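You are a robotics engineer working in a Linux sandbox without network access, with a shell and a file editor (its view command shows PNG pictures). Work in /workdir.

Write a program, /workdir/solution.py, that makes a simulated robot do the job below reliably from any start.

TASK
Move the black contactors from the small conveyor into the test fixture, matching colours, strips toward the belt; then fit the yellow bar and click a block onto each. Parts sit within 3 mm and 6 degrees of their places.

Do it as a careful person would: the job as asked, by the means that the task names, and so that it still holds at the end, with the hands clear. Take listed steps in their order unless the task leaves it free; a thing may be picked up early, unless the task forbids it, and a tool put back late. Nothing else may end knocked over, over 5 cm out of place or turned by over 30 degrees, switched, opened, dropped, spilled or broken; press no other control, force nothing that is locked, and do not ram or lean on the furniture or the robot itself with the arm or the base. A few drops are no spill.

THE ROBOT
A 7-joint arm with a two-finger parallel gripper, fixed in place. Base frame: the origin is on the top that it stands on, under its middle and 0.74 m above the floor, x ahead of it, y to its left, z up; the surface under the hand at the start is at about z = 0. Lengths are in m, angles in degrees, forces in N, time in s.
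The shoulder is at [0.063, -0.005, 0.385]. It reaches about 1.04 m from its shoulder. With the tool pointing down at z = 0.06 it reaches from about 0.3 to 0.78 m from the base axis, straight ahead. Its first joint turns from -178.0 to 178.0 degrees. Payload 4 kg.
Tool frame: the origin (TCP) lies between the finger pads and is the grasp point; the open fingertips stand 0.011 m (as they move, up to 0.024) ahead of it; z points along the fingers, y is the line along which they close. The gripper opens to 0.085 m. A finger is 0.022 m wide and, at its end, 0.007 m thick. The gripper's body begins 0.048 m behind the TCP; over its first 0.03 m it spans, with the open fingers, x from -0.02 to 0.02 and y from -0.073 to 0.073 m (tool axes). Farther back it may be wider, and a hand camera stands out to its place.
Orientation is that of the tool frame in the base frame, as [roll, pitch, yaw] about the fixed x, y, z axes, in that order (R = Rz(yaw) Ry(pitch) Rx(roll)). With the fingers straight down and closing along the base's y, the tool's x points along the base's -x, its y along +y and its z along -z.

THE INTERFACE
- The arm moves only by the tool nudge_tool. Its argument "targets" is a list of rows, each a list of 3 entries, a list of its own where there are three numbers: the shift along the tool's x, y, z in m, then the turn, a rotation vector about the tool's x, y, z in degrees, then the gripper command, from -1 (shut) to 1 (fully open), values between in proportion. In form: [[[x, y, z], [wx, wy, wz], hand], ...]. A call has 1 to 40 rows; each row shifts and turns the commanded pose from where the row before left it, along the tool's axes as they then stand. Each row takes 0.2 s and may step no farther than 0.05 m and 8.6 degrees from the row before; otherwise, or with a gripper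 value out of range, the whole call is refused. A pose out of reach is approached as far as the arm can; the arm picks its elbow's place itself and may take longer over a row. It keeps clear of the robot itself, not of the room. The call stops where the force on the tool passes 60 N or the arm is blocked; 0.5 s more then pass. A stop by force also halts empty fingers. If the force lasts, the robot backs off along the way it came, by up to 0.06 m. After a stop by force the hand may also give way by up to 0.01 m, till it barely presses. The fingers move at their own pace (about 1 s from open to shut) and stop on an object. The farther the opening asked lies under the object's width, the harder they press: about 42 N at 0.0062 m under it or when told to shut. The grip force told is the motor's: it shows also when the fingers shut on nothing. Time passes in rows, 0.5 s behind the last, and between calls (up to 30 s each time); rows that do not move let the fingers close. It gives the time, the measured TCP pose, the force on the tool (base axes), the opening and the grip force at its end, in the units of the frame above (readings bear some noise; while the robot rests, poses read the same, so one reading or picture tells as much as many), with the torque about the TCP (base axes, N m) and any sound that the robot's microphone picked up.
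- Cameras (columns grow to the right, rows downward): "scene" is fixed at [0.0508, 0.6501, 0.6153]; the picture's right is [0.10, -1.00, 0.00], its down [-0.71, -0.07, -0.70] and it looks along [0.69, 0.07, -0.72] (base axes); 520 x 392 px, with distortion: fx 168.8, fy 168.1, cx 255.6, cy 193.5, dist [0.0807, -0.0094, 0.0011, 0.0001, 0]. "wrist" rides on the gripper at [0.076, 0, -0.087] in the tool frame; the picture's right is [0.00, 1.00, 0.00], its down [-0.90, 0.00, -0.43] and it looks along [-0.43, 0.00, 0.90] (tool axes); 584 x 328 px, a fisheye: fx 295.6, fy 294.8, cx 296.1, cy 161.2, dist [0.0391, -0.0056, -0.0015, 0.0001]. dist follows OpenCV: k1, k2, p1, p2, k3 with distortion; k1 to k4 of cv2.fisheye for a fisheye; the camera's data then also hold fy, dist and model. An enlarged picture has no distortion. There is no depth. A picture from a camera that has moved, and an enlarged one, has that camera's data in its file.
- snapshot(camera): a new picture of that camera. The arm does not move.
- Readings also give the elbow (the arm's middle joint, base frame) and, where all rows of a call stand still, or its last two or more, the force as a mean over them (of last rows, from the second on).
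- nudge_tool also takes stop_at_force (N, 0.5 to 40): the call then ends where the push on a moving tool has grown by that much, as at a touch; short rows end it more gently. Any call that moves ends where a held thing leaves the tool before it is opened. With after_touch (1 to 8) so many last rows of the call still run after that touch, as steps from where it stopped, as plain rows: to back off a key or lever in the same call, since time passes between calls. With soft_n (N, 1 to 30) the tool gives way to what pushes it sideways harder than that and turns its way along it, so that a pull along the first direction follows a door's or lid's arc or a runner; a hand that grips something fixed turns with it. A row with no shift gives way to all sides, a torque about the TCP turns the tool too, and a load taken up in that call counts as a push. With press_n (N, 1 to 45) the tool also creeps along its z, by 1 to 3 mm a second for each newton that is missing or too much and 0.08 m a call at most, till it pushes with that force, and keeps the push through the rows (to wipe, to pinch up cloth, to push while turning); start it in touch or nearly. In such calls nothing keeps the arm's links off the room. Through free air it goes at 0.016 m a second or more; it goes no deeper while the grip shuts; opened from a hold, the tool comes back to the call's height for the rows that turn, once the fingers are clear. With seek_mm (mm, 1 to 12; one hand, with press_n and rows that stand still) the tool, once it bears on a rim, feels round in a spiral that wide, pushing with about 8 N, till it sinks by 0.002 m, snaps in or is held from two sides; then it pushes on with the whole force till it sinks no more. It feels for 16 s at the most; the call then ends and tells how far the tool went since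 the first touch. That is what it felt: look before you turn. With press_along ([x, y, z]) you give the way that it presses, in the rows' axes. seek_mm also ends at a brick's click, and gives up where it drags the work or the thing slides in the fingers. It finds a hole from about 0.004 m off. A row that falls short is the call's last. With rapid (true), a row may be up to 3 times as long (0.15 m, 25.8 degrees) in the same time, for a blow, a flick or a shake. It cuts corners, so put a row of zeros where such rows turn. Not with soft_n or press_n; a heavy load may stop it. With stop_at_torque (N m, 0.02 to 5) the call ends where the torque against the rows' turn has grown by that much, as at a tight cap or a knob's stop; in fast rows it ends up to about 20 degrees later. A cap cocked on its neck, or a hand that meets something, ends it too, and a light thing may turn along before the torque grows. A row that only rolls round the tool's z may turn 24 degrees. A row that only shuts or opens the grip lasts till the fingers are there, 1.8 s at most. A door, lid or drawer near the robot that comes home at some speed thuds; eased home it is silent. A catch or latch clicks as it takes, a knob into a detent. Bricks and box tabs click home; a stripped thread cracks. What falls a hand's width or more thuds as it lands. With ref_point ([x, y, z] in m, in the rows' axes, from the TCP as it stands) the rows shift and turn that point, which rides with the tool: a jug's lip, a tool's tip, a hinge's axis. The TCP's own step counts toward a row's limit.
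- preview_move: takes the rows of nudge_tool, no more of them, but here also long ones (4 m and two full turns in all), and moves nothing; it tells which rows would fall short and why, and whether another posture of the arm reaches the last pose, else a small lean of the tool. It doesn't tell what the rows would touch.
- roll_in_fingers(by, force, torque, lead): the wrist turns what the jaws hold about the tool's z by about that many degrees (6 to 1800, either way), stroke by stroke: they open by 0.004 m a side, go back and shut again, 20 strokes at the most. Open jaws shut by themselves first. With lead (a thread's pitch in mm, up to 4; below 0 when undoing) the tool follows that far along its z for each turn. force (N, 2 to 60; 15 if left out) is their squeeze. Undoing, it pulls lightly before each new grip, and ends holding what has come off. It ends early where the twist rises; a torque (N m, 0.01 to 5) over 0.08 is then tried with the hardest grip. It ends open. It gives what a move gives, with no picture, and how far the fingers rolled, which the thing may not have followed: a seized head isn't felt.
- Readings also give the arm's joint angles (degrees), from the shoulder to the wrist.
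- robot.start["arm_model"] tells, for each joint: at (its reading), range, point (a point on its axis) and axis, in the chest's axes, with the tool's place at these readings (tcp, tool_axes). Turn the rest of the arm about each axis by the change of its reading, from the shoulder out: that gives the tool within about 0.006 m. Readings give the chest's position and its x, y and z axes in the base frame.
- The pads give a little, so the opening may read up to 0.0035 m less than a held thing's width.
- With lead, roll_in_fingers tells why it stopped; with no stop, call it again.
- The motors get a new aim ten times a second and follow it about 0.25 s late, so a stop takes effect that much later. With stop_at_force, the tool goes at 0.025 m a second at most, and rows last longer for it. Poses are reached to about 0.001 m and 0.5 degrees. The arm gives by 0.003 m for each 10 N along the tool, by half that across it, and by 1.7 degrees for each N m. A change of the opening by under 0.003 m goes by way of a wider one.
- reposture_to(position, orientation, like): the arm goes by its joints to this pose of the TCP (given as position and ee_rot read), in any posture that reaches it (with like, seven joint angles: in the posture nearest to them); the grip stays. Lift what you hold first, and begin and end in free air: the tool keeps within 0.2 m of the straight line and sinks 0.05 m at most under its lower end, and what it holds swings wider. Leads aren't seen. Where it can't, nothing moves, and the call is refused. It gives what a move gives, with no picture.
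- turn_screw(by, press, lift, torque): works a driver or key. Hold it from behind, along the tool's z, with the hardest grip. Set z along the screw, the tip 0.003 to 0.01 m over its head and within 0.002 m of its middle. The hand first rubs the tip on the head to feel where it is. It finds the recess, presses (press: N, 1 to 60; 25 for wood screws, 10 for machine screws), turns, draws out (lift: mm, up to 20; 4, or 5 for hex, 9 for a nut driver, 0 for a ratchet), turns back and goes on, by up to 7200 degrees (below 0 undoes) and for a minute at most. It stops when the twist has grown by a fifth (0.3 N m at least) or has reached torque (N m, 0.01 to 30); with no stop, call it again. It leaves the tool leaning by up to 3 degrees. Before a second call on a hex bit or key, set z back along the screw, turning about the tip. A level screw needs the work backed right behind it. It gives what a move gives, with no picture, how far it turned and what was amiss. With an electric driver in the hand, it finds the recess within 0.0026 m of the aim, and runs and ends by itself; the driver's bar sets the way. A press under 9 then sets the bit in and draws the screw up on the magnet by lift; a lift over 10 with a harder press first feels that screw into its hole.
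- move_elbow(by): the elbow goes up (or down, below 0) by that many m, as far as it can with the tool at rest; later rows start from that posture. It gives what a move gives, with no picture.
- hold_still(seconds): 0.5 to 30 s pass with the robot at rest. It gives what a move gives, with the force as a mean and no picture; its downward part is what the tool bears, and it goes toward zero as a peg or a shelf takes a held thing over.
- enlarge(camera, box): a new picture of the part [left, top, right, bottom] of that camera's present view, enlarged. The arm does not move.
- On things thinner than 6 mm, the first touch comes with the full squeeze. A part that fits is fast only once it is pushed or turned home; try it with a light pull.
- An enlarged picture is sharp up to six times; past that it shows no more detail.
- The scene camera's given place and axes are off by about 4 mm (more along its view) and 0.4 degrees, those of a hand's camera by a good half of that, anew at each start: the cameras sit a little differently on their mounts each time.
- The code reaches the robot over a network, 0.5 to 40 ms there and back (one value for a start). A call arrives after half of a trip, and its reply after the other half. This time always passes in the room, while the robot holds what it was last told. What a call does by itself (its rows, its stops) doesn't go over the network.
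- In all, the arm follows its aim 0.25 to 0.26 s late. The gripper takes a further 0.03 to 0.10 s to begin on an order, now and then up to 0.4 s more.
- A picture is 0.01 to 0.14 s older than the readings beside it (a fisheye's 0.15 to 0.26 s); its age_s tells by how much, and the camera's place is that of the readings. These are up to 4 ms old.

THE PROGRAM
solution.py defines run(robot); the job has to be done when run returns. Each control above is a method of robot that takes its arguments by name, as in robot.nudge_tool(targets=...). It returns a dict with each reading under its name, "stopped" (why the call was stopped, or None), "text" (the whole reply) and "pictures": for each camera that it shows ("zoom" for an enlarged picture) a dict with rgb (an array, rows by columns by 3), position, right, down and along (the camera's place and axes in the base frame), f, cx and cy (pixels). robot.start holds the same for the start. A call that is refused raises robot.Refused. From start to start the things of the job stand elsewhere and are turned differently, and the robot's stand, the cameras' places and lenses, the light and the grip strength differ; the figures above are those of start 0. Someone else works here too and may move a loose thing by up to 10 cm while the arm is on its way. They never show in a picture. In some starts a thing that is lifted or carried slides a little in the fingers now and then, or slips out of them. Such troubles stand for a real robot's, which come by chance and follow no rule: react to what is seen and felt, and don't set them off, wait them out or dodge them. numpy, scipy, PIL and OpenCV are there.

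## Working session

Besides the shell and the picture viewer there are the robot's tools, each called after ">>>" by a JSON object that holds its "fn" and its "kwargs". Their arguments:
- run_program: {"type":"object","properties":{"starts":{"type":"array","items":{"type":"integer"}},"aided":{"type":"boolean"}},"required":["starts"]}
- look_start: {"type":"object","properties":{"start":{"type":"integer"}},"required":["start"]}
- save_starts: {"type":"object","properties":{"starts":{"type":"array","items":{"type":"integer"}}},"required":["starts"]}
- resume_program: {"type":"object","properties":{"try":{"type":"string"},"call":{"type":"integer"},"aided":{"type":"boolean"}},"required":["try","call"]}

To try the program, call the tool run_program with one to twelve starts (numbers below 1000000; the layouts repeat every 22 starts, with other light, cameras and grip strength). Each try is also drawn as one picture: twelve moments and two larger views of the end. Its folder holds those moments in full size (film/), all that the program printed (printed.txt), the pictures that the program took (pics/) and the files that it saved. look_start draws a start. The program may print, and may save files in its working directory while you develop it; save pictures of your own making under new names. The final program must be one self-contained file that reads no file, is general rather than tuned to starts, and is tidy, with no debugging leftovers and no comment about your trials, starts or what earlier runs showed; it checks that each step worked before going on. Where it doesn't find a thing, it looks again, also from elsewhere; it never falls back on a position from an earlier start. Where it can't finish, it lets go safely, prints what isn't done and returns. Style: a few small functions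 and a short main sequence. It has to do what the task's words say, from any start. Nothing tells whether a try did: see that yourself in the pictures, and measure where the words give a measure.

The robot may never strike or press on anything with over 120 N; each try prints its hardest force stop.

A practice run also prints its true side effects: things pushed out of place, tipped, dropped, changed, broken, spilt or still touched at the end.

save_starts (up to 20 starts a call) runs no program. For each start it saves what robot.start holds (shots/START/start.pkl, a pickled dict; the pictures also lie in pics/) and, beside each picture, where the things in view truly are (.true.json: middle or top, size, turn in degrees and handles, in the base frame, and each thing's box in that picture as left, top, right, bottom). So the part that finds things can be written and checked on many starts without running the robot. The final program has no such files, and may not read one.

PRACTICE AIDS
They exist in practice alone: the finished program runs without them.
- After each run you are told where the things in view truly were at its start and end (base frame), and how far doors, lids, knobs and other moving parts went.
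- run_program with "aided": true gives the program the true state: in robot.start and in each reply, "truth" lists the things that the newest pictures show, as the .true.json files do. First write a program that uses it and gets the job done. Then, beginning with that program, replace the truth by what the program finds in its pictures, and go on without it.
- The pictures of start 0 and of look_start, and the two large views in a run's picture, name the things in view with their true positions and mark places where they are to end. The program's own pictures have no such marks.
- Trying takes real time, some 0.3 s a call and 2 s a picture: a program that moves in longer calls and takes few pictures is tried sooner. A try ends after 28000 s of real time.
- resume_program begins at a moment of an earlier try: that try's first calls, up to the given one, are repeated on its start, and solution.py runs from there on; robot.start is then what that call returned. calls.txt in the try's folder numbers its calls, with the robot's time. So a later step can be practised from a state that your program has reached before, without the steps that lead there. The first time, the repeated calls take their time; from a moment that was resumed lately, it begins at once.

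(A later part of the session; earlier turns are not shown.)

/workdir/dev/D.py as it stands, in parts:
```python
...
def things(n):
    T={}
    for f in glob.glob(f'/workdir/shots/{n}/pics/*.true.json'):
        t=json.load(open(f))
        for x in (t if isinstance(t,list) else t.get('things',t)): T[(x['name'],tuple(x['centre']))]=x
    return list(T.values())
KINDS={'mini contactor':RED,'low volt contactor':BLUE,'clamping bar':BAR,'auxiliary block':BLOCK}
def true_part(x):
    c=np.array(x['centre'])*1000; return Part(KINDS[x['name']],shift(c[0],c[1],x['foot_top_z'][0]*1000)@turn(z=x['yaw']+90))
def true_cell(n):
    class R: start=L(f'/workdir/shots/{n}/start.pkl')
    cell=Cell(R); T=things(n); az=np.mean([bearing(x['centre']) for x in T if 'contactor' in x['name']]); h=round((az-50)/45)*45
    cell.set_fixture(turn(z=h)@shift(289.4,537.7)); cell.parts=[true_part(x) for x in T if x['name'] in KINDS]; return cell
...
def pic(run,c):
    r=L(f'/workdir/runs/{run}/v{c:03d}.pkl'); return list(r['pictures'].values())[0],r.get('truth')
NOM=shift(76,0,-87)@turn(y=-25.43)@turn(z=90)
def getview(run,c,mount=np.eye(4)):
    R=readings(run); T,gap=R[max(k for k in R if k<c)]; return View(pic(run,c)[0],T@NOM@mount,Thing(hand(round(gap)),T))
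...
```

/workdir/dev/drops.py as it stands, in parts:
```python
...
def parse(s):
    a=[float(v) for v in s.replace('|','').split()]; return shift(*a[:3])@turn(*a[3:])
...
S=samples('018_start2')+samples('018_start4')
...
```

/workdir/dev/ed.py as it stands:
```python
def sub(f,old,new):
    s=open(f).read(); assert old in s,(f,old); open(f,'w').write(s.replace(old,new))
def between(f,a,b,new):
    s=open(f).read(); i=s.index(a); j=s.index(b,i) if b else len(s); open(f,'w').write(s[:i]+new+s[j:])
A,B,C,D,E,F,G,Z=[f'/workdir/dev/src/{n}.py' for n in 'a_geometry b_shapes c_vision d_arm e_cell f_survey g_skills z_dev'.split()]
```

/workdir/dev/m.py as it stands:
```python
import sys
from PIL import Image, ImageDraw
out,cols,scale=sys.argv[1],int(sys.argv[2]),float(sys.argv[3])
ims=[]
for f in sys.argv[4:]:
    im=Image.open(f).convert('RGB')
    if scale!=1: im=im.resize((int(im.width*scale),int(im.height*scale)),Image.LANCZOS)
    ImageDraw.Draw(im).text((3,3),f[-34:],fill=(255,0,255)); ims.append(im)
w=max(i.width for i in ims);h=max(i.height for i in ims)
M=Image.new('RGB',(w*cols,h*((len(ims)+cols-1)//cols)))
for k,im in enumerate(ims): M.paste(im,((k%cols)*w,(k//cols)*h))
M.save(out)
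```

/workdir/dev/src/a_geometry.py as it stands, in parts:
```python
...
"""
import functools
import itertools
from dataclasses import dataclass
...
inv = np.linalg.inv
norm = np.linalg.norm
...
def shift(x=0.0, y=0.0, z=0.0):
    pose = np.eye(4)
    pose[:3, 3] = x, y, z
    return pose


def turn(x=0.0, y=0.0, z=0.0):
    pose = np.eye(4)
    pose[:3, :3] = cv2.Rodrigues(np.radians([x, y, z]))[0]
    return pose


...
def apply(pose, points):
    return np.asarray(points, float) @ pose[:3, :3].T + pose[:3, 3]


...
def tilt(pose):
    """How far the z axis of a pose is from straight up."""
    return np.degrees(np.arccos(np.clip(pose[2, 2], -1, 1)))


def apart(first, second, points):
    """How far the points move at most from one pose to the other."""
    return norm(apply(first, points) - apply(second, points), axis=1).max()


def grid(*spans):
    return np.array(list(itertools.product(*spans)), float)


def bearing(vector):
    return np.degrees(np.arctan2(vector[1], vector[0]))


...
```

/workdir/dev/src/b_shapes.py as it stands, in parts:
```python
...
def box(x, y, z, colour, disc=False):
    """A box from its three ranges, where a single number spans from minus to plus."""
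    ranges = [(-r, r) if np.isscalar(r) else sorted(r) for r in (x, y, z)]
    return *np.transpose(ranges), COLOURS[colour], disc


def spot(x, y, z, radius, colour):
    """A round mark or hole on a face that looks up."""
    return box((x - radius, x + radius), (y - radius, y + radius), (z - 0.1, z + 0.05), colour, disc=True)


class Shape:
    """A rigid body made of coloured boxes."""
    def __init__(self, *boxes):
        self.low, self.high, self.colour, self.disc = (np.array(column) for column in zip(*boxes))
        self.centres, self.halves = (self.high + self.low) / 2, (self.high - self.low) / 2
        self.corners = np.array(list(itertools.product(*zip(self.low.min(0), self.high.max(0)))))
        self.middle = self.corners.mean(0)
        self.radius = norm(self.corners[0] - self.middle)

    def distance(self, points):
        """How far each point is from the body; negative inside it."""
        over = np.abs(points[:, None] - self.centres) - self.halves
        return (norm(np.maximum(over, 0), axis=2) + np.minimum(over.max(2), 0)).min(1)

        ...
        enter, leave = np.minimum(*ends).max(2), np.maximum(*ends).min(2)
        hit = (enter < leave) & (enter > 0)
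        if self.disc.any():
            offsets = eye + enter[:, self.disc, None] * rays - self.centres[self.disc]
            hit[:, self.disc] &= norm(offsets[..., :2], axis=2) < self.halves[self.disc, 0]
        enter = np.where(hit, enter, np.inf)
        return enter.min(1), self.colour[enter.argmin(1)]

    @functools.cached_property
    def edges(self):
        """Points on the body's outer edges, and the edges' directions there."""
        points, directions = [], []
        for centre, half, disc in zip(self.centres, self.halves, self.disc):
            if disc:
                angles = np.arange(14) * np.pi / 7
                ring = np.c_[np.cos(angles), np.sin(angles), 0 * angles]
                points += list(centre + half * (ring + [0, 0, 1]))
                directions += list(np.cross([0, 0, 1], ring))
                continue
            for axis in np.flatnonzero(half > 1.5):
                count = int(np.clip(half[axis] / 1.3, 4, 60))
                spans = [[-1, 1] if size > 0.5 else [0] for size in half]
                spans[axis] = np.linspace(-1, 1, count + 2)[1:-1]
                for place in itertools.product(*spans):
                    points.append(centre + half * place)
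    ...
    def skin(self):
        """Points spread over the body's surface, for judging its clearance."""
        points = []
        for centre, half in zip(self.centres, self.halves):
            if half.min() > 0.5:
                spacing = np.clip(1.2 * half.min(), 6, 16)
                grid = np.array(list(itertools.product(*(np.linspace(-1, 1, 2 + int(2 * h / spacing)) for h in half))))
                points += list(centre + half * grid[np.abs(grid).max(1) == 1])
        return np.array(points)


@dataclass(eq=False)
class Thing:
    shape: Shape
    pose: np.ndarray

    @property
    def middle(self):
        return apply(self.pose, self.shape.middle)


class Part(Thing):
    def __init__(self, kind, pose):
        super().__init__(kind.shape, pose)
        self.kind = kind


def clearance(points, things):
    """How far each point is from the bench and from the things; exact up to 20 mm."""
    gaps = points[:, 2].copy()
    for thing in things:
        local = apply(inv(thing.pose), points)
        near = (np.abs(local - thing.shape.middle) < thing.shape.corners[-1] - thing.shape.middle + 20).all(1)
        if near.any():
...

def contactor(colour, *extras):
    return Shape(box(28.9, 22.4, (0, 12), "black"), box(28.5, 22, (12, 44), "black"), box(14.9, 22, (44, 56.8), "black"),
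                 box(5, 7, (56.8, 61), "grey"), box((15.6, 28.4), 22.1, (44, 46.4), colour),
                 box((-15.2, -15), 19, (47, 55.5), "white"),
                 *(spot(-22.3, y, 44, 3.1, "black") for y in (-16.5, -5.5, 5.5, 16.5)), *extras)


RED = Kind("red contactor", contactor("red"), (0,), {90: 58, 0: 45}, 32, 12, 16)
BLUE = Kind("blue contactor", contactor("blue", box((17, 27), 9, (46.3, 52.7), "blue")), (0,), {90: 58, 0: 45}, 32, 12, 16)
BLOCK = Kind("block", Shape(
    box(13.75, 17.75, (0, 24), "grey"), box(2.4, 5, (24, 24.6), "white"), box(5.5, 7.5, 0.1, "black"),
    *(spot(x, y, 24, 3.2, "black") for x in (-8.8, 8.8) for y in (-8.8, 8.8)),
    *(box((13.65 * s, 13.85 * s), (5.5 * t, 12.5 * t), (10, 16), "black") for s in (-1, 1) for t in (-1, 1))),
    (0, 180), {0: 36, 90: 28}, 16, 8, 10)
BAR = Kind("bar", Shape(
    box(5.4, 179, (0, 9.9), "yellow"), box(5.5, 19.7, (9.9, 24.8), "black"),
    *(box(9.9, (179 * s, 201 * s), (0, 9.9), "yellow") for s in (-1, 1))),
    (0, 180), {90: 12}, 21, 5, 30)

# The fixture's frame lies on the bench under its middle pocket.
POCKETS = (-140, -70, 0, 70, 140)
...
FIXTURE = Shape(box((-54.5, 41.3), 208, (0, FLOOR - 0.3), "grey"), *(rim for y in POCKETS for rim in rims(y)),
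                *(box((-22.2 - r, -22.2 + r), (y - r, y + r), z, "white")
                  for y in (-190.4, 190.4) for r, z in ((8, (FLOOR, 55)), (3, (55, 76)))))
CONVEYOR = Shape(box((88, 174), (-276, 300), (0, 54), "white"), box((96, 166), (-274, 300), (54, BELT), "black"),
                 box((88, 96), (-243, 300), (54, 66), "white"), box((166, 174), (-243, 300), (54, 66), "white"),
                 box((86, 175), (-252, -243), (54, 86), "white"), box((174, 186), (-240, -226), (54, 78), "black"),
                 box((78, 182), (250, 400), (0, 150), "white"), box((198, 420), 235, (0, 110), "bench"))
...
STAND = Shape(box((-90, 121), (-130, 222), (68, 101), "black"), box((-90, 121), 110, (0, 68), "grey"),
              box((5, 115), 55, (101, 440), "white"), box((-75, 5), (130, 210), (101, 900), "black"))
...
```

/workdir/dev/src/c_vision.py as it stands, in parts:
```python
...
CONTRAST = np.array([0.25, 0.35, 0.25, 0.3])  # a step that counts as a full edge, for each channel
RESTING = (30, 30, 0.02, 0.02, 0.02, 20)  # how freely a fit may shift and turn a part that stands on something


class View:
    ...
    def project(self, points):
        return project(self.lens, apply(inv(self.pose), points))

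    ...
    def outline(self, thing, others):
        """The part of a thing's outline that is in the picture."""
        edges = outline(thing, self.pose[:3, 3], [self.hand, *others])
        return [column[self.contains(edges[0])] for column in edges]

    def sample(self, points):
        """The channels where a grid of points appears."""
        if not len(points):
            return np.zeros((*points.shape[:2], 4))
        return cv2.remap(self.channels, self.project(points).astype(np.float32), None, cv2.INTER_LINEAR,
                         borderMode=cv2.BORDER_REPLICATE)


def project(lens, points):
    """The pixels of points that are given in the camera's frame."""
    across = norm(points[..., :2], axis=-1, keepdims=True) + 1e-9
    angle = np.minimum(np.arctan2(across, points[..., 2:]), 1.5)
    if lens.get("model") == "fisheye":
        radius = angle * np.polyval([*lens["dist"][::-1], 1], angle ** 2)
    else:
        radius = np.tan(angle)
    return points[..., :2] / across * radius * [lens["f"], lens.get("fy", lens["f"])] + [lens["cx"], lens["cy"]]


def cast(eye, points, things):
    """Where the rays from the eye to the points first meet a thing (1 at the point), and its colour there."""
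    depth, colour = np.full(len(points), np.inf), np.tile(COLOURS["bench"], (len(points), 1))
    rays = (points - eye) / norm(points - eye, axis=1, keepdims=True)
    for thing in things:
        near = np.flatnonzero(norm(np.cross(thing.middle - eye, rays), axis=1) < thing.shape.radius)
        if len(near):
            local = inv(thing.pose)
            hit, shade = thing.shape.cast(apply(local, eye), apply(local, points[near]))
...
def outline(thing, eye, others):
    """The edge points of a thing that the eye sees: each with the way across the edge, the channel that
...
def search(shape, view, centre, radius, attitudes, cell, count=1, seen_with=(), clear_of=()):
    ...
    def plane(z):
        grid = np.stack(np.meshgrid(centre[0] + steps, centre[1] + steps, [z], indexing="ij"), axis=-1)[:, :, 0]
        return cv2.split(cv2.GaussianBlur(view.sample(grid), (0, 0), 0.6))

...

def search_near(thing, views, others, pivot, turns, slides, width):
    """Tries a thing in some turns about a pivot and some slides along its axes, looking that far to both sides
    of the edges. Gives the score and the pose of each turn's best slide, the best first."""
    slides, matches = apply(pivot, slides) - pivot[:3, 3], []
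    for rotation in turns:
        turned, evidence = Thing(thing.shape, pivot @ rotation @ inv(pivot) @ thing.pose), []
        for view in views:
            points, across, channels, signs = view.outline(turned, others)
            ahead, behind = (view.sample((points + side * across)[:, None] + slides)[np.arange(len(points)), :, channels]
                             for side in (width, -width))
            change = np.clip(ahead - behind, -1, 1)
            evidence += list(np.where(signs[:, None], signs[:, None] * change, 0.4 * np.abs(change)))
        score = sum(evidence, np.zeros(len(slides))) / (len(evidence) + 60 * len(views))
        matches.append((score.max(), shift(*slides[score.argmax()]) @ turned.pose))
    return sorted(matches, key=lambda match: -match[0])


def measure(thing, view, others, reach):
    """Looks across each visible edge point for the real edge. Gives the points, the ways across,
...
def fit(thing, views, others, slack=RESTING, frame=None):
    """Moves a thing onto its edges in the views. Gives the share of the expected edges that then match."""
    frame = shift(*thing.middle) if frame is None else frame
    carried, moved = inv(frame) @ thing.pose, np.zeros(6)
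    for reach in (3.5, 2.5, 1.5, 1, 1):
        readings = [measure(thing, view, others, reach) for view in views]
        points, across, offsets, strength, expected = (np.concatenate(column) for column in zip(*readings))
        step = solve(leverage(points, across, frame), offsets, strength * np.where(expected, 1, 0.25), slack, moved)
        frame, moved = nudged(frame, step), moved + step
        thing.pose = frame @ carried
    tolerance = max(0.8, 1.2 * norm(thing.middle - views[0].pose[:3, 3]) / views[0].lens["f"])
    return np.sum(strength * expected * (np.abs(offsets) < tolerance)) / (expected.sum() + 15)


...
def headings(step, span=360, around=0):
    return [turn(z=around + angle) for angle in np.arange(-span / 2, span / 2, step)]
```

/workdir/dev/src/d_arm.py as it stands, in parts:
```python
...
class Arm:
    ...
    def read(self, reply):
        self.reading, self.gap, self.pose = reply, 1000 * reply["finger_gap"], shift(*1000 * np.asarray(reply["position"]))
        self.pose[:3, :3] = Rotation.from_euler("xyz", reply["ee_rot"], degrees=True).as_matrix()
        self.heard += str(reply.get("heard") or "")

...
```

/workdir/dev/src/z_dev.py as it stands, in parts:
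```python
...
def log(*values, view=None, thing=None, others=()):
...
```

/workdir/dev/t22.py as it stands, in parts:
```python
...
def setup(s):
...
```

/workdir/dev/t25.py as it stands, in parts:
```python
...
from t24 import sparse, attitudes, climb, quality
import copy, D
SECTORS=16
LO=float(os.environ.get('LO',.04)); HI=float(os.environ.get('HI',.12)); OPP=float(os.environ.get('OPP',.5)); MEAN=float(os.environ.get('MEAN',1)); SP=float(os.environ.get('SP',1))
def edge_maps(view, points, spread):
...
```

```bash
cd /workdir && cat > dev/t30.py <<'E'
from drops import *
KN={k.name:k for k in (RED,BLUE,BLOCK,BAR)}
def quals(th,view,others):
    P,A,O,St,E=measure(th,view,others,1); tol=max(0.8,1.2*norm(th.middle-view.pose[:3,3])/view.lens['f']); ok=St*(np.abs(O)<tol); w=np.where(E,1,.5)
    return np.sum(ok*E)/(E.sum()+15),np.sum(ok*E)/(E.sum()+30),np.sum(w*ok)/(w.sum()+30)
out={}
for run in ['019_start%d'%n for n in (0,3,5,6,7,8)]:
    L_=open(f'/workdir/runs/{run}/log.txt').read().split('\n')
    for l in L_:
        m=re.match(r'c\d+ t\d+ fixture <(.*?)> <(.*?)>',l)
        if m: fx,cam=parse(m[1]),parse(m[2]); mount=inv(NOM)@cam
        m=re.match(r'c(\d+) t\d+ +refine (.*?) (0\.\d+) <(.*?)>.*TRUE-EST \[(.*?)\] dyaw (\S+)',l)
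        if m:
            c=int(m[1]); kind=KN[m[2]]; th=Part(kind,parse(m[4])); d=np.array(m[5].split(),float)
            view=getview(run,c,mount); T=pic(run,c)[1]
            others=[Thing(STAND,np.eye(4)),Thing(FIXTURE,fx),Thing(CONVEYOR,fx)]
            for x in T:
                if x['name'] in KINDS and norm(np.array(x['centre'])*1000-th.middle)>8:
                    p=true_part(x); p.pose=shift(*(np.array(x['centre'])*1000-p.middle))@p.pose; others.append(p)
            true=norm(d)<6 and abs(float(m[6]))<5
            out.setdefault((kind.name[-5:],true),[]).append(quals(th,view,others))
            if true and kind is not BAR:
                th.pose=th.pose@turn(z=90 if kind is BLOCK else 180); fit(th,[view],others); out.setdefault((kind.name[-5:],'turned'),[]).append(quals(th,view,others))
for k,v in sorted(out.items(),key=str):
    v=np.array(v); print(k,len(v),'min',v.min(0),'p10',np.percentile(v,10,axis=0),'med',np.median(v,0),'max',v.max(0))
E
export OMP_NUM_THREADS=1; time python3 dev/t30.py
```

```text
('actor', 'turned') 73 min [0.24 0.22 0.36] p10 [0.32 0.29 0.4 ] med [0.41 0.37 0.46] max [0.58 0.54 0.56]
('actor', True) 73 min [0.68 0.61 0.64] p10 [0.7  0.64 0.68] med [0.81 0.73 0.75] max [0.91 0.83 0.85]
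('actor', np.False_) 25 min [0.15 0.13 0.12] p10 [0.21 0.19 0.2 ] med [0.4  0.36 0.35] max [0.54 0.5  0.47]
('bar', True) 19 min [0.72 0.67 0.68] p10 [0.8  0.7  0.71] med [0.81 0.72 0.72] max [0.88 0.82 0.82]
('block', 'turned') 73 min [0.27 0.25 0.26] p10 [0.33 0.3  0.29] med [0.38 0.34 0.34] max [0.56 0.5  0.53]
('block', True) 73 min [0.57 0.53 0.53] p10 [0.69 0.63 0.64] med [0.77 0.71 0.72] max [0.92 0.85 0.85]
('block', np.False_) 7 min [0.1  0.05 0.16] p10 [0.14 0.07 0.18] med [0.46 0.3  0.3 ] max [0.5  0.4  0.37]
real	0m56.481s
user	0m54.805s
sys	0m0.468s
```

```bash
cd /workdir && cat > dev/t31.py <<'E'
from D import *
rows={}
for n in range(20):
    cell=true_cell(n)
    for x in things(n):
        if x['name'] not in KINDS:
            p=apply(inv(cell.fixture),np.array(x['centre'])*1000); rows.setdefault(x['name'],[]).append((n,round(bearing(cell.fixture[:,0])),*p.round(),*(np.array(x['size'])*1000).round(),x['foot_top_z'][1]*1000))
for k,v in rows.items():
    v=np.array(v); print(k,len(v),'x',v[:,2].min(),v[:,2].max(),'y',v[:,3].min(),v[:,3].max(),'size',v[:,5:8].max(0),'top',v[:,8].max())
E
export OMP_NUM_THREADS=1; python3 dev/t31.py; ls shots/0/pics shots/2/pics; python3 dev/m.py dev/a.png 2 1.3 shots/0/pics/*scene.png shots/2/pics/*scene.png shots/4/pics/*scene.png shots/7/pics/*scene.png
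```

```text
leaflet 12 x 293.0 298.0 y -20.0 -7.0 size [420. 193. 265.] top 375.0
contact carrier 4 x 75.0 76.0 y -620.0 -620.0 size [52. 42. 33.] top 33.0
copper coil 4 x -9.0 -9.0 y -620.0 -620.0 size [34. 38. 23.] top 23.0
upper housing 2 x 106.0 106.0 y -735.0 -735.0 size [90. 54. 36.] top 36.0
magnet core 1 x -84.0 -84.0 y -620.0 -620.0 size [52. 16. 30.] top 30.0
lower housing 1 x -69.0 -69.0 y -729.0 -729.0 size [76. 54. 46.] top 46.0
shots/0/pics:
000_scene.json
000_scene.png
000_scene.true.json
000_wrist.json
000_wrist.png
000_wrist.true.json

shots/2/pics:
000_scene.json
000_scene.png
000_scene.true.json
000_wrist.json
000_wrist.png
000_wrist.true.json
```

View /workdir/runs/019_start0/film.png

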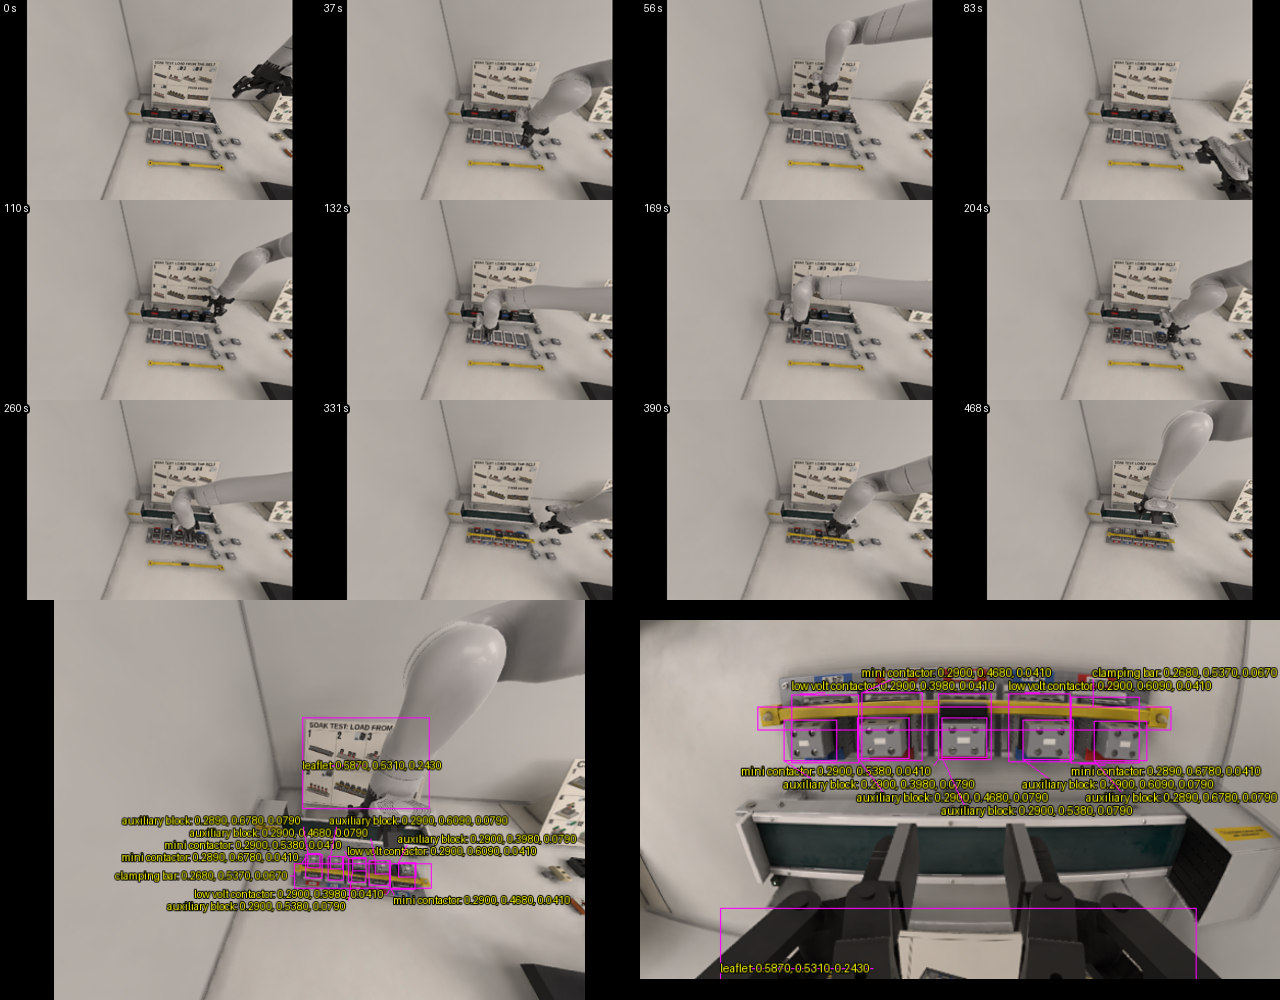

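```bash
cd /workdir && cp -r dev/src dev/src_v019 && cat > /tmp/e1.py <<'E'
import sys; sys.path.insert(0,'/workdir/dev')
from ed import *
sub(A,'import functools\n','import copy\nimport functools\n')
sub(B,'''    @functools.cached_property
    def skin(self):''','''    @functools.cached_property
    def sketch(self):
        """The same body with fewer edge points, and of a long one only those round its middle."""
        sketch, near = copy.copy(self), norm(self.edges[0] - self.middle, axis=1) < 50
        sketch.edges, sketch.radius = [column[near][::3] for column in self.edges], min(self.radius, 50)
        return sketch

    @functools.cached_property
    def skin(self):''')
sub(B,'''                grid = np.array(list(itertools.product(*(np.linspace(-1, 1, 2 + int(2 * h / spacing)) for h in half))))
                points += list(centre + half * grid[np.abs(grid).max(1) == 1])''','''                spread = grid(*(np.linspace(-1, 1, 2 + int(2 * size / spacing)) for size in half))
                points += list(centre + half * spread[np.abs(spread).max(1) == 1])''')
sub(B,'''        self.corners = np.array(list(itertools.product(*zip(self.low.min(0), self.high.max(0)))))''','''        self.corners = grid(*zip(self.low.min(0), self.high.max(0)))''')
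sub(B,'''        self.kind = kind


def clearance''','''        self.kind, self.in_doubt = kind, False

    def sits_in(self, seat):
        return self.kind is seat.kind and any(apart(self.pose @ turn(z=spin), seat.pose, self.shape.corners) < 4
                                              for spin in self.kind.turns)


def gap(thing, others):
    """How far a thing is from the nearest of the others; negative if it overlaps one."""
    return min(other.shape.distance(apply(inv(other.pose) @ thing.pose, thing.shape.skin)).min() for other in others)


def clearance''')
between(B,'@dataclass(eq=False)\nclass Kind:','def contactor','''@dataclass
class Grip:
    """A way to close the fingers on a part."""
    closing: float  # their turn about the part's z axis
    width: float  # the part's width between them
    pivot: float  # the height at which the pads bear
    depth: float  # how far the fingertips go beyond that
    cost: float = 0


@dataclass(eq=False)
class Kind:
    name: str
    shape: Shape
    grips: tuple
    turns: tuple  # the turns about z that leave it the same
    lookalike: float  # a turn about z that could be mistaken for none
    good: float  # the share of matching edges from which it counts as seen
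    hover: float  # from how high over its seat it is lowered in


''')
between(B,'RED = Kind','# The fixture\'s frame','''CONTACTOR = dict(grips=(Grip(90, 58, 32, 12), Grip(0, 45, 32, 12, cost=26)), turns=(0,), lookalike=180, good=0.55, hover=16)
RED = Kind("red contactor", contactor("red"), **CONTACTOR)
BLUE = Kind("blue contactor", contactor("blue", box((17, 27), 9, (46.3, 52.7), "blue")), **CONTACTOR)
BLOCK = Kind("block", Shape(
    box(13.75, 17.75, (0, 24), "grey"), box(2.4, 5, (24, 24.6), "white"), box(5.5, 7.5, 0.1, "black"),
    *(spot(x, y, 24, 3.2, "black") for x in (-8.8, 8.8) for y in (-8.8, 8.8)),
    *(box((13.65 * s, 13.85 * s), (5.5 * t, 12.5 * t), (10, 16), "black") for s in (-1, 1) for t in (-1, 1))),
    grips=(Grip(0, 36, 16, 8), Grip(90, 28, 16, 8, cost=16), Grip(0, 36, 12, 2, cost=30), Grip(90, 28, 12, 2, cost=46)),
    turns=(0, 180), lookalike=90, good=0.47, hover=10)
BAR = Kind("bar", Shape(
    box(5.4, 179, (0, 9.9), "yellow"), box(5.5, 19.7, (9.9, 24.8), "black"),
    *(box(9.9, (179 * s, 201 * s), (0, 9.9), "yellow") for s in (-1, 1))),
    grips=(Grip(90, 12, 21, 5), Grip(0, 40, 21.5, 1, cost=200)), turns=(0, 180), lookalike=0, good=0.55, hover=30)

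''')

# vision
sub(C,'''RESTING = (30, 30, 0.02, 0.02, 0.02, 20)  # how freely a fit may shift and turn a part that stands on something
''','''SECTORS = 16  # how many directions of edges are told apart
# How freely a fit may shift and turn a part: one that stands on something, one between the fingers, any other.
RESTING, GRIPPED, FREE = (30, 30, 0.02, 0.02, 0.02, 20), (10, 1, 10, 0.3, 10, 0.5), (10,) * 6
''')
sub(C,'''        return cv2.remap(self.channels, self.project(points).astype(np.float32), None, cv2.INTER_LINEAR,
                         borderMode=cv2.BORDER_REPLICATE)
''','''        return cv2.remap(self.channels, self.project(points).astype(np.float32), None, cv2.INTER_LINEAR,
                         borderMode=cv2.BORDER_REPLICATE)

    def edge_maps(self, points, spread):
        """Gives a function that maps, over a grid of points, how clearly an edge of some channel and direction
        shows within a spread of each."""
        pixels = self.project(points).astype(np.float32)
        size = (2 * int(spread * self.lens["f"] / norm(points.mean((0, 1)) - self.pose[:3, 3])) + 1,) * 2
        disc = cv2.getStructuringElement(cv2.MORPH_ELLIPSE, size)
        down, right = np.gradient(cv2.GaussianBlur(self.channels, (0, 0), 0.8), axis=(0, 1))
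        strength, angle = np.clip((np.hypot(right, down) - 0.04) / 0.12, 0, 1), np.arctan2(down, right)
        layers = [strength * np.clip((np.cos(angle - 2 * np.pi * sector / SECTORS) - 0.88) / 0.08, 0, 1)
                  for sector in range(SECTORS)]
        layers = np.array([cv2.blur(cv2.dilate(cv2.blur(layer, (2, 2)), disc), size) for layer in layers])

        @functools.lru_cache(None)
        def edge_map(channel, sector, signed):
            edges = layers[..., channel]
            rising, falling = edges[sector], edges[sector - SECTORS // 2]
            shown = np.maximum(rising, 0.5 * falling * (channel == 0)) if signed else 0.7 * np.maximum(rising, falling)
            return cv2.remap((50 * (shown - edges.mean(0))).astype(np.int16), pixels, None, cv2.INTER_NEAREST)
        return edge_map
''')
sub(C,'''        grid = np.stack(np.meshgrid(centre[0] + steps, centre[1] + steps, [z], indexing="ij"), axis=-1)[:, :, 0]
        return cv2.split(cv2.GaussianBlur(view.sample(grid), (0, 0), 0.6))''','''        points = grid(centre[0] + steps, centre[1] + steps, [z]).reshape(len(steps), -1, 3)
        return cv2.split(cv2.GaussianBlur(view.sample(points), (0, 0), 0.6))''')
sub(A,'''    return np.array(list(itertools.product(*spans)), float)''','''    """Every combination of one value from each span, as rows."""
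    return np.stack(np.meshgrid(*spans, indexing="ij"), axis=-1).reshape(-1, len(spans)).astype(float)''')
sub(C,'''def search_near(''','''def search_space(shape, views, centre, reach, attitudes, clear_of):
    """Slides a shape, in each attitude, through the space within a reach (x, y, z) of a centre, as several views
    show it. Gives each attitude's best pose, the best of them first."""
    cell = min(3, shape.radius / 13) * np.array([1, 1, 2])
    half, border = (reach / cell).astype(int), (shape.radius / cell).astype(int) + [5, 5, 1]
    space = centre + cell * grid(*(range(-count, count + 1) for count in half + border))
    size, inner = 2 * (half + border) + 1, 2 * half + 1
    layers = space.reshape(*size, 3).transpose(2, 0, 1, 3)
    maps = [view.edge_maps(layers.reshape(-1, size[1], 3), cell[0]) for view in views]

    def window(volume, start):
        (x, y, z), (far_x, far_y, far_z) = start, start + inner
        return volume.reshape(*layers.shape[:3], -1)[z:far_z, x:far_x, y:far_y]

    places, matches = window(layers, border).reshape(-1, 3), []
    free = clearance(places, clear_of) > 0.3 * np.ptp(shape.corners, axis=0).min()
    for attitude in attitudes:
        centred, score, weight = attitude @ shift(*-shape.middle), np.zeros((*inner[[2, 0, 1]], 1), np.int16), 0
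        for view, edge_map in zip(views, maps):
            eye = view.pose[:3, 3]
            points, across, channels, signs = outline(Thing(shape, shift(*centre) @ centred), eye, [])
            level = centre[2] + cell[2] * np.round((points[:, 2:] - centre[2]) / cell[2])
            levelled = points + (eye - points) * (level - points[:, 2:]) / (eye[2] - points[:, 2:])
            starts = np.clip(np.round((levelled - centre) / cell).astype(int) + border, 0, 2 * border)
            rise = view.project(points + np.where(signs, signs, 1)[:, None] * across) - view.project(points)
            sectors = np.round(np.arctan2(rise[:, 1], rise[:, 0]) / (2 * np.pi) * SECTORS).astype(int) % SECTORS
            for start, *edge in zip(starts, channels, sectors, signs != 0):
                score += window(edge_map(*edge), start)
            weight += 20 + np.where(signs, 1, 0.7).sum()
        score = score.ravel() * free
        matches.append((score.max() / weight, shift(*places[score.argmax()]) @ centred))
    return [pose for _, pose in sorted(matches, key=lambda match: -match[0])]


def search_near(''')
sub(C,'''    """Moves a thing onto its edges in the views. Gives the share of the expected edges that then match."""''','''    """Moves a thing onto its edges in the views. Gives the share of its edges that then match."""''')
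sub(C,'''    return np.sum(strength * expected * (np.abs(offsets) < tolerance)) / (expected.sum() + 15)
''','''    weights = np.where(expected, 1, 0.5)
    return np.sum(weights * strength * (np.abs(offsets) < tolerance)) / (weights.sum() + 30 * len(views))


def climb(thing, views, others):
    """Fits a thing whose pose is only roughly known, after steps toward an ever better match. Gives what fit gives."""
    sketch = Thing(thing.shape.sketch, thing.pose)
    for angle, step in ((10, 2.5), (5, 1.2)):
        turns = [turn(*axis) for axis in angle * np.r_[np.zeros((1, 3)), np.eye(3), -np.eye(3)]]
        for _ in range(5):
            before, slides = sketch.pose, grid(*[(0, -step, step)] * 3)
            sketch.pose = search_near(sketch, views, others, shift(*sketch.middle), turns, slides, 0.8 * step)[0]
            if np.allclose(before, sketch.pose):
                break
    thing.pose = sketch.pose
    return fit(thing, views, others, FREE)
''')
sub(C,'''    of the edges. Gives the score and the pose of each turn's best slide, the best first."""''','''    of the edges. Gives each turn's best pose, the best of them first."""''')
sub(C,'''        matches.append((score.max(), shift(*slides[score.argmax()]) @ turned.pose))
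    return sorted(matches, key=lambda match: -match[0])''','''        matches.append((score.max(), shift(*slides[score.argmax()]) @ turned.pose))
    return [pose for _, pose in sorted(matches, key=lambda match: -match[0])]''')
E
python3 /tmp/e1.py && cat > dev/t32.py <<'E'
from drops import *
from t22 import setup
FACES=[turn(), turn(x=90), turn(x=-90), turn(y=90), turn(y=-90), turn(x=180)]
def lying(kind):
    faces=[face for face in FACES if np.ptp(apply(face,kind.shape.corners)[:,2])<100]
    tips=[turn(*t) for t in ((0,0),(22,0),(-22,0),(0,22),(0,-22))]
    return [h@t@f for f in faces for t in tips for h in headings(20)]
def sight(kind,views,centre,reach,others,K=6):
    tried,found=[],[]; t=time.time()
    poses=search_space(kind.shape.sketch,views,centre,np.array(reach),lying(kind),others); t1=time.time()
    for pose in poses:
        part=Part(kind,pose); core=kind.shape.sketch.edges[0]
        if clearance(apply(pose,core),others).min()>-10 and all(apart(pose,o@turn(z=s),core)>0.45*kind.shape.sketch.radius for o in tried for s in kind.turns):
            tried.append(pose); found.append((climb(part,views,others),len(found),part))
            if len(found)==K: break
    return sorted(found,key=lambda f:-f[0]),(t1-t,time.time()-t1)
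if __name__=='__main__':
  mode=sys.argv[1]
  for i in map(int,sys.argv[2:]):
    s=S[i]; far,near,others=setup(s); true=np.array(s['true']['centre'])*1000; kind=s['kind']
    if mode=='far': res,tt=sight(kind,far,s['where']*[1,1,0]+[0,0,58],(80,80,52),others)
    else: res,tt=sight(kind,near,true+np.random.default_rng(i).uniform(-10,10,3),(20,20,20),others)
    print(i,kind.name[:5],'tilt',s['true']['tilt'],np.round(tt),' | '.join('%.2f#%d d%.0f t%.0f'%(q,r,norm(th.middle-true),tilt(th.pose)) for q,r,th in res[:4]),flush=True)
E
export OMP_NUM_THREADS=1; (python3 dev/t32.py far $(seq 0 20) > /tmp/far.txt 2>&1 &) ; timeout 560 python3 dev/t32.py near $(seq 0 20); cat /tmp/far.txt
```

```text
0 blue  tilt 64 [15. 11.] 0.72#0 d1 t64 | 0.54#1 d1 t64 | 0.42#2 d19 t169 | 0.42#5 d5 t91
1 red c tilt 0 [13. 18.] 0.72#0 d2 t5 | 0.72#3 d2 t5 | 0.71#1 d2 t5 | 0.71#2 d2 t5
2 blue  tilt 96 [14. 15.] 0.65#4 d1 t96 | 0.65#2 d1 t96 | 0.54#5 d12 t171 | 0.35#3 d7 t103
3 red c tilt 32 [12. 20.] 0.68#0 d2 t32 | 0.56#1 d4 t121 | 0.49#2 d3 t32 | 0.44#4 d12 t166
4 red c tilt 8 [13. 19.] 0.80#5 d0 t7 | 0.80#0 d0 t7 | 0.79#4 d0 t7 | 0.52#2 d4 t95
5 block tilt 180 [10. 10.] 0.49#3 d1 t178 | 0.49#0 d1 t179 | 0.49#2 d1 t178 | 0.49#1 d1 t178
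6 block tilt 180 [10. 14.] 0.41#4 d1 t175 | 0.34#0 d6 t154 | 0.34#5 d19 t88 | 0.30#3 d19 t61
7 block tilt 180 [11. 14.] 0.46#0 d27 t66 | 0.40#5 d16 t97 | 0.39#3 d4 t164 | 0.39#1 d26 t67
8 block tilt 0 [11. 11.] 0.64#3 d1 t1 | 0.64#0 d1 t1 | 0.32#5 d2 t9 | 0.28#2 d10 t92
9 bar tilt 0 [ 9. 14.] 0.74#0 d1 t0 | 0.55#5 d35 t178 | 0.45#3 d34 t94 | 0.37#2 d37 t91
10 blue  tilt 83 [16. 18.] 0.71#0 d1 t83 | 0.70#1 d1 t83 | 0.52#3 d1 t85 | 0.33#5 d11 t177
11 red c tilt 21 [16. 19.] 0.80#0 d1 t19 | 0.43#2 d14 t168 | 0.38#5 d10 t171 | 0.34#4 d16 t157
12 blue  tilt 90 [16. 17.] 0.64#0 d1 t90 | 0.51#1 d14 t177 | 0.47#4 d2 t92 | 0.46#2 d15 t170
13 red c tilt 72 [16. 16.] 0.64#0 d1 t72 | 0.51#2 d1 t73 | 0.41#5 d4 t161 | 0.38#1 d7 t86
14 red c tilt 90 [15. 21.] 0.64#2 d1 t91 | 0.53#3 d1 t92 | 0.40#1 d19 t153 | 0.39#5 d13 t91
15 block tilt 0 [10. 11.] 0.61#0 d1 t2 | 0.61#3 d1 t1 | 0.61#2 d1 t1 | 0.36#1 d1 t177
16 block tilt 90 [10.  8.] 0.53#0 d1 t90 | 0.53#4 d1 t90 | 0.33#1 d3 t81 | 0.26#2 d13 t112
17 block tilt 20 [10. 14.] 0.62#3 d1 t21 | 0.62#2 d1 t21 | 0.62#0 d1 t21 | 0.37#1 d1 t20
18 block tilt 90 [10.  9.] 0.58#3 d1 t90 | 0.46#4 d17 t69 | 0.43#2 d15 t69 | 0.43#0 d29 t69
19 block tilt 90 [9. 9.] 0.53#0 d0 t91 | 0.49#2 d1 t88 | 0.34#5 d2 t88 | 0.32#1 d3 t81
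0 blue  tilt 64 [18. 14.] 0.70#0 d2 t64 | 0.45#5 d15 t98 | 0.41#1 d16 t172 | 0.38#2 d6 t171
1 red c tilt 0 [18. 14.] 0.73#5 d2 t6 | 0.56#0 d8 t19 | 0.56#4 d9 t18 | 0.51#1 d66 t147
2 blue  tilt 96 [17. 14.] 0.49#1 d54 t170 | 0.46#0 d54 t161 | 0.41#3 d124 t172 | 0.39#5 d16 t161
3 red c tilt 32 [17. 15.] 0.72#0 d2 t32 | 0.54#5 d7 t115 | 0.46#1 d74 t168 | 0.45#3 d73 t175
4 red c tilt 8 [17. 21.] 0.74#2 d1 t8 | 0.74#3 d1 t8 | 0.73#0 d1 t8 | 0.55#1 d4 t13
5 block tilt 180 [19. 11.] 0.35#0 d2 t172 | 0.33#1 d11 t94 | 0.27#4 d7 t85 | 0.26#3 d7 t160
6 block tilt 180 [19. 15.] 0.49#5 d131 t88 | 0.33#4 d128 t103 | 0.33#1 d130 t102 | 0.31#3 d131 t98
7 block tilt 180 [21. 13.] 0.51#2 d4 t162 | 0.48#4 d2 t174 | 0.40#5 d33 t98 | 0.36#3 d51 t83
8 block tilt 0 [21. 13.] 0.56#4 d1 t0 | 0.54#2 d2 t8 | 0.54#0 d2 t8 | 0.38#3 d2 t7
9 bar tilt 0 [ 9. 13.] 0.86#2 d1 t0 | 0.52#5 d92 t95 | 0.50#3 d76 t177 | 0.47#1 d99 t178
10 blue  tilt 83 [20. 17.] 0.60#5 d1 t84 | 0.60#0 d1 t84 | 0.46#2 d56 t169 | 0.45#4 d5 t167
11 red c tilt 21 [18. 21.] 0.50#3 d76 t170 | 0.47#2 d76 t170 | 0.36#5 d14 t166 | 0.32#4 d91 t104
12 blue  tilt 90 [18. 16.] 0.58#2 d1 t90 | 0.57#0 d11 t169 | 0.54#1 d12 t171 | 0.39#3 d11 t167
13 red c tilt 72 [16. 16.] 0.67#4 d1 t72 | 0.66#0 d1 t72 | 0.56#2 d12 t172 | 0.48#1 d5 t162
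14 red c tilt 90 [18. 18.] 0.57#4 d3 t90 | 0.45#3 d103 t157 | 0.44#5 d93 t95 | 0.44#1 d93 t170
15 block tilt 0 [15.  8.] 0.50#0 d1 t1 | 0.50#1 d1 t1 | 0.28#2 d4 t177 | 0.27#4 d9 t160
16 block tilt 90 [17. 10.] 0.36#3 d1 t87 | 0.35#5 d4 t87 | 0.30#2 d5 t80 | 0.28#4 d9 t65
```

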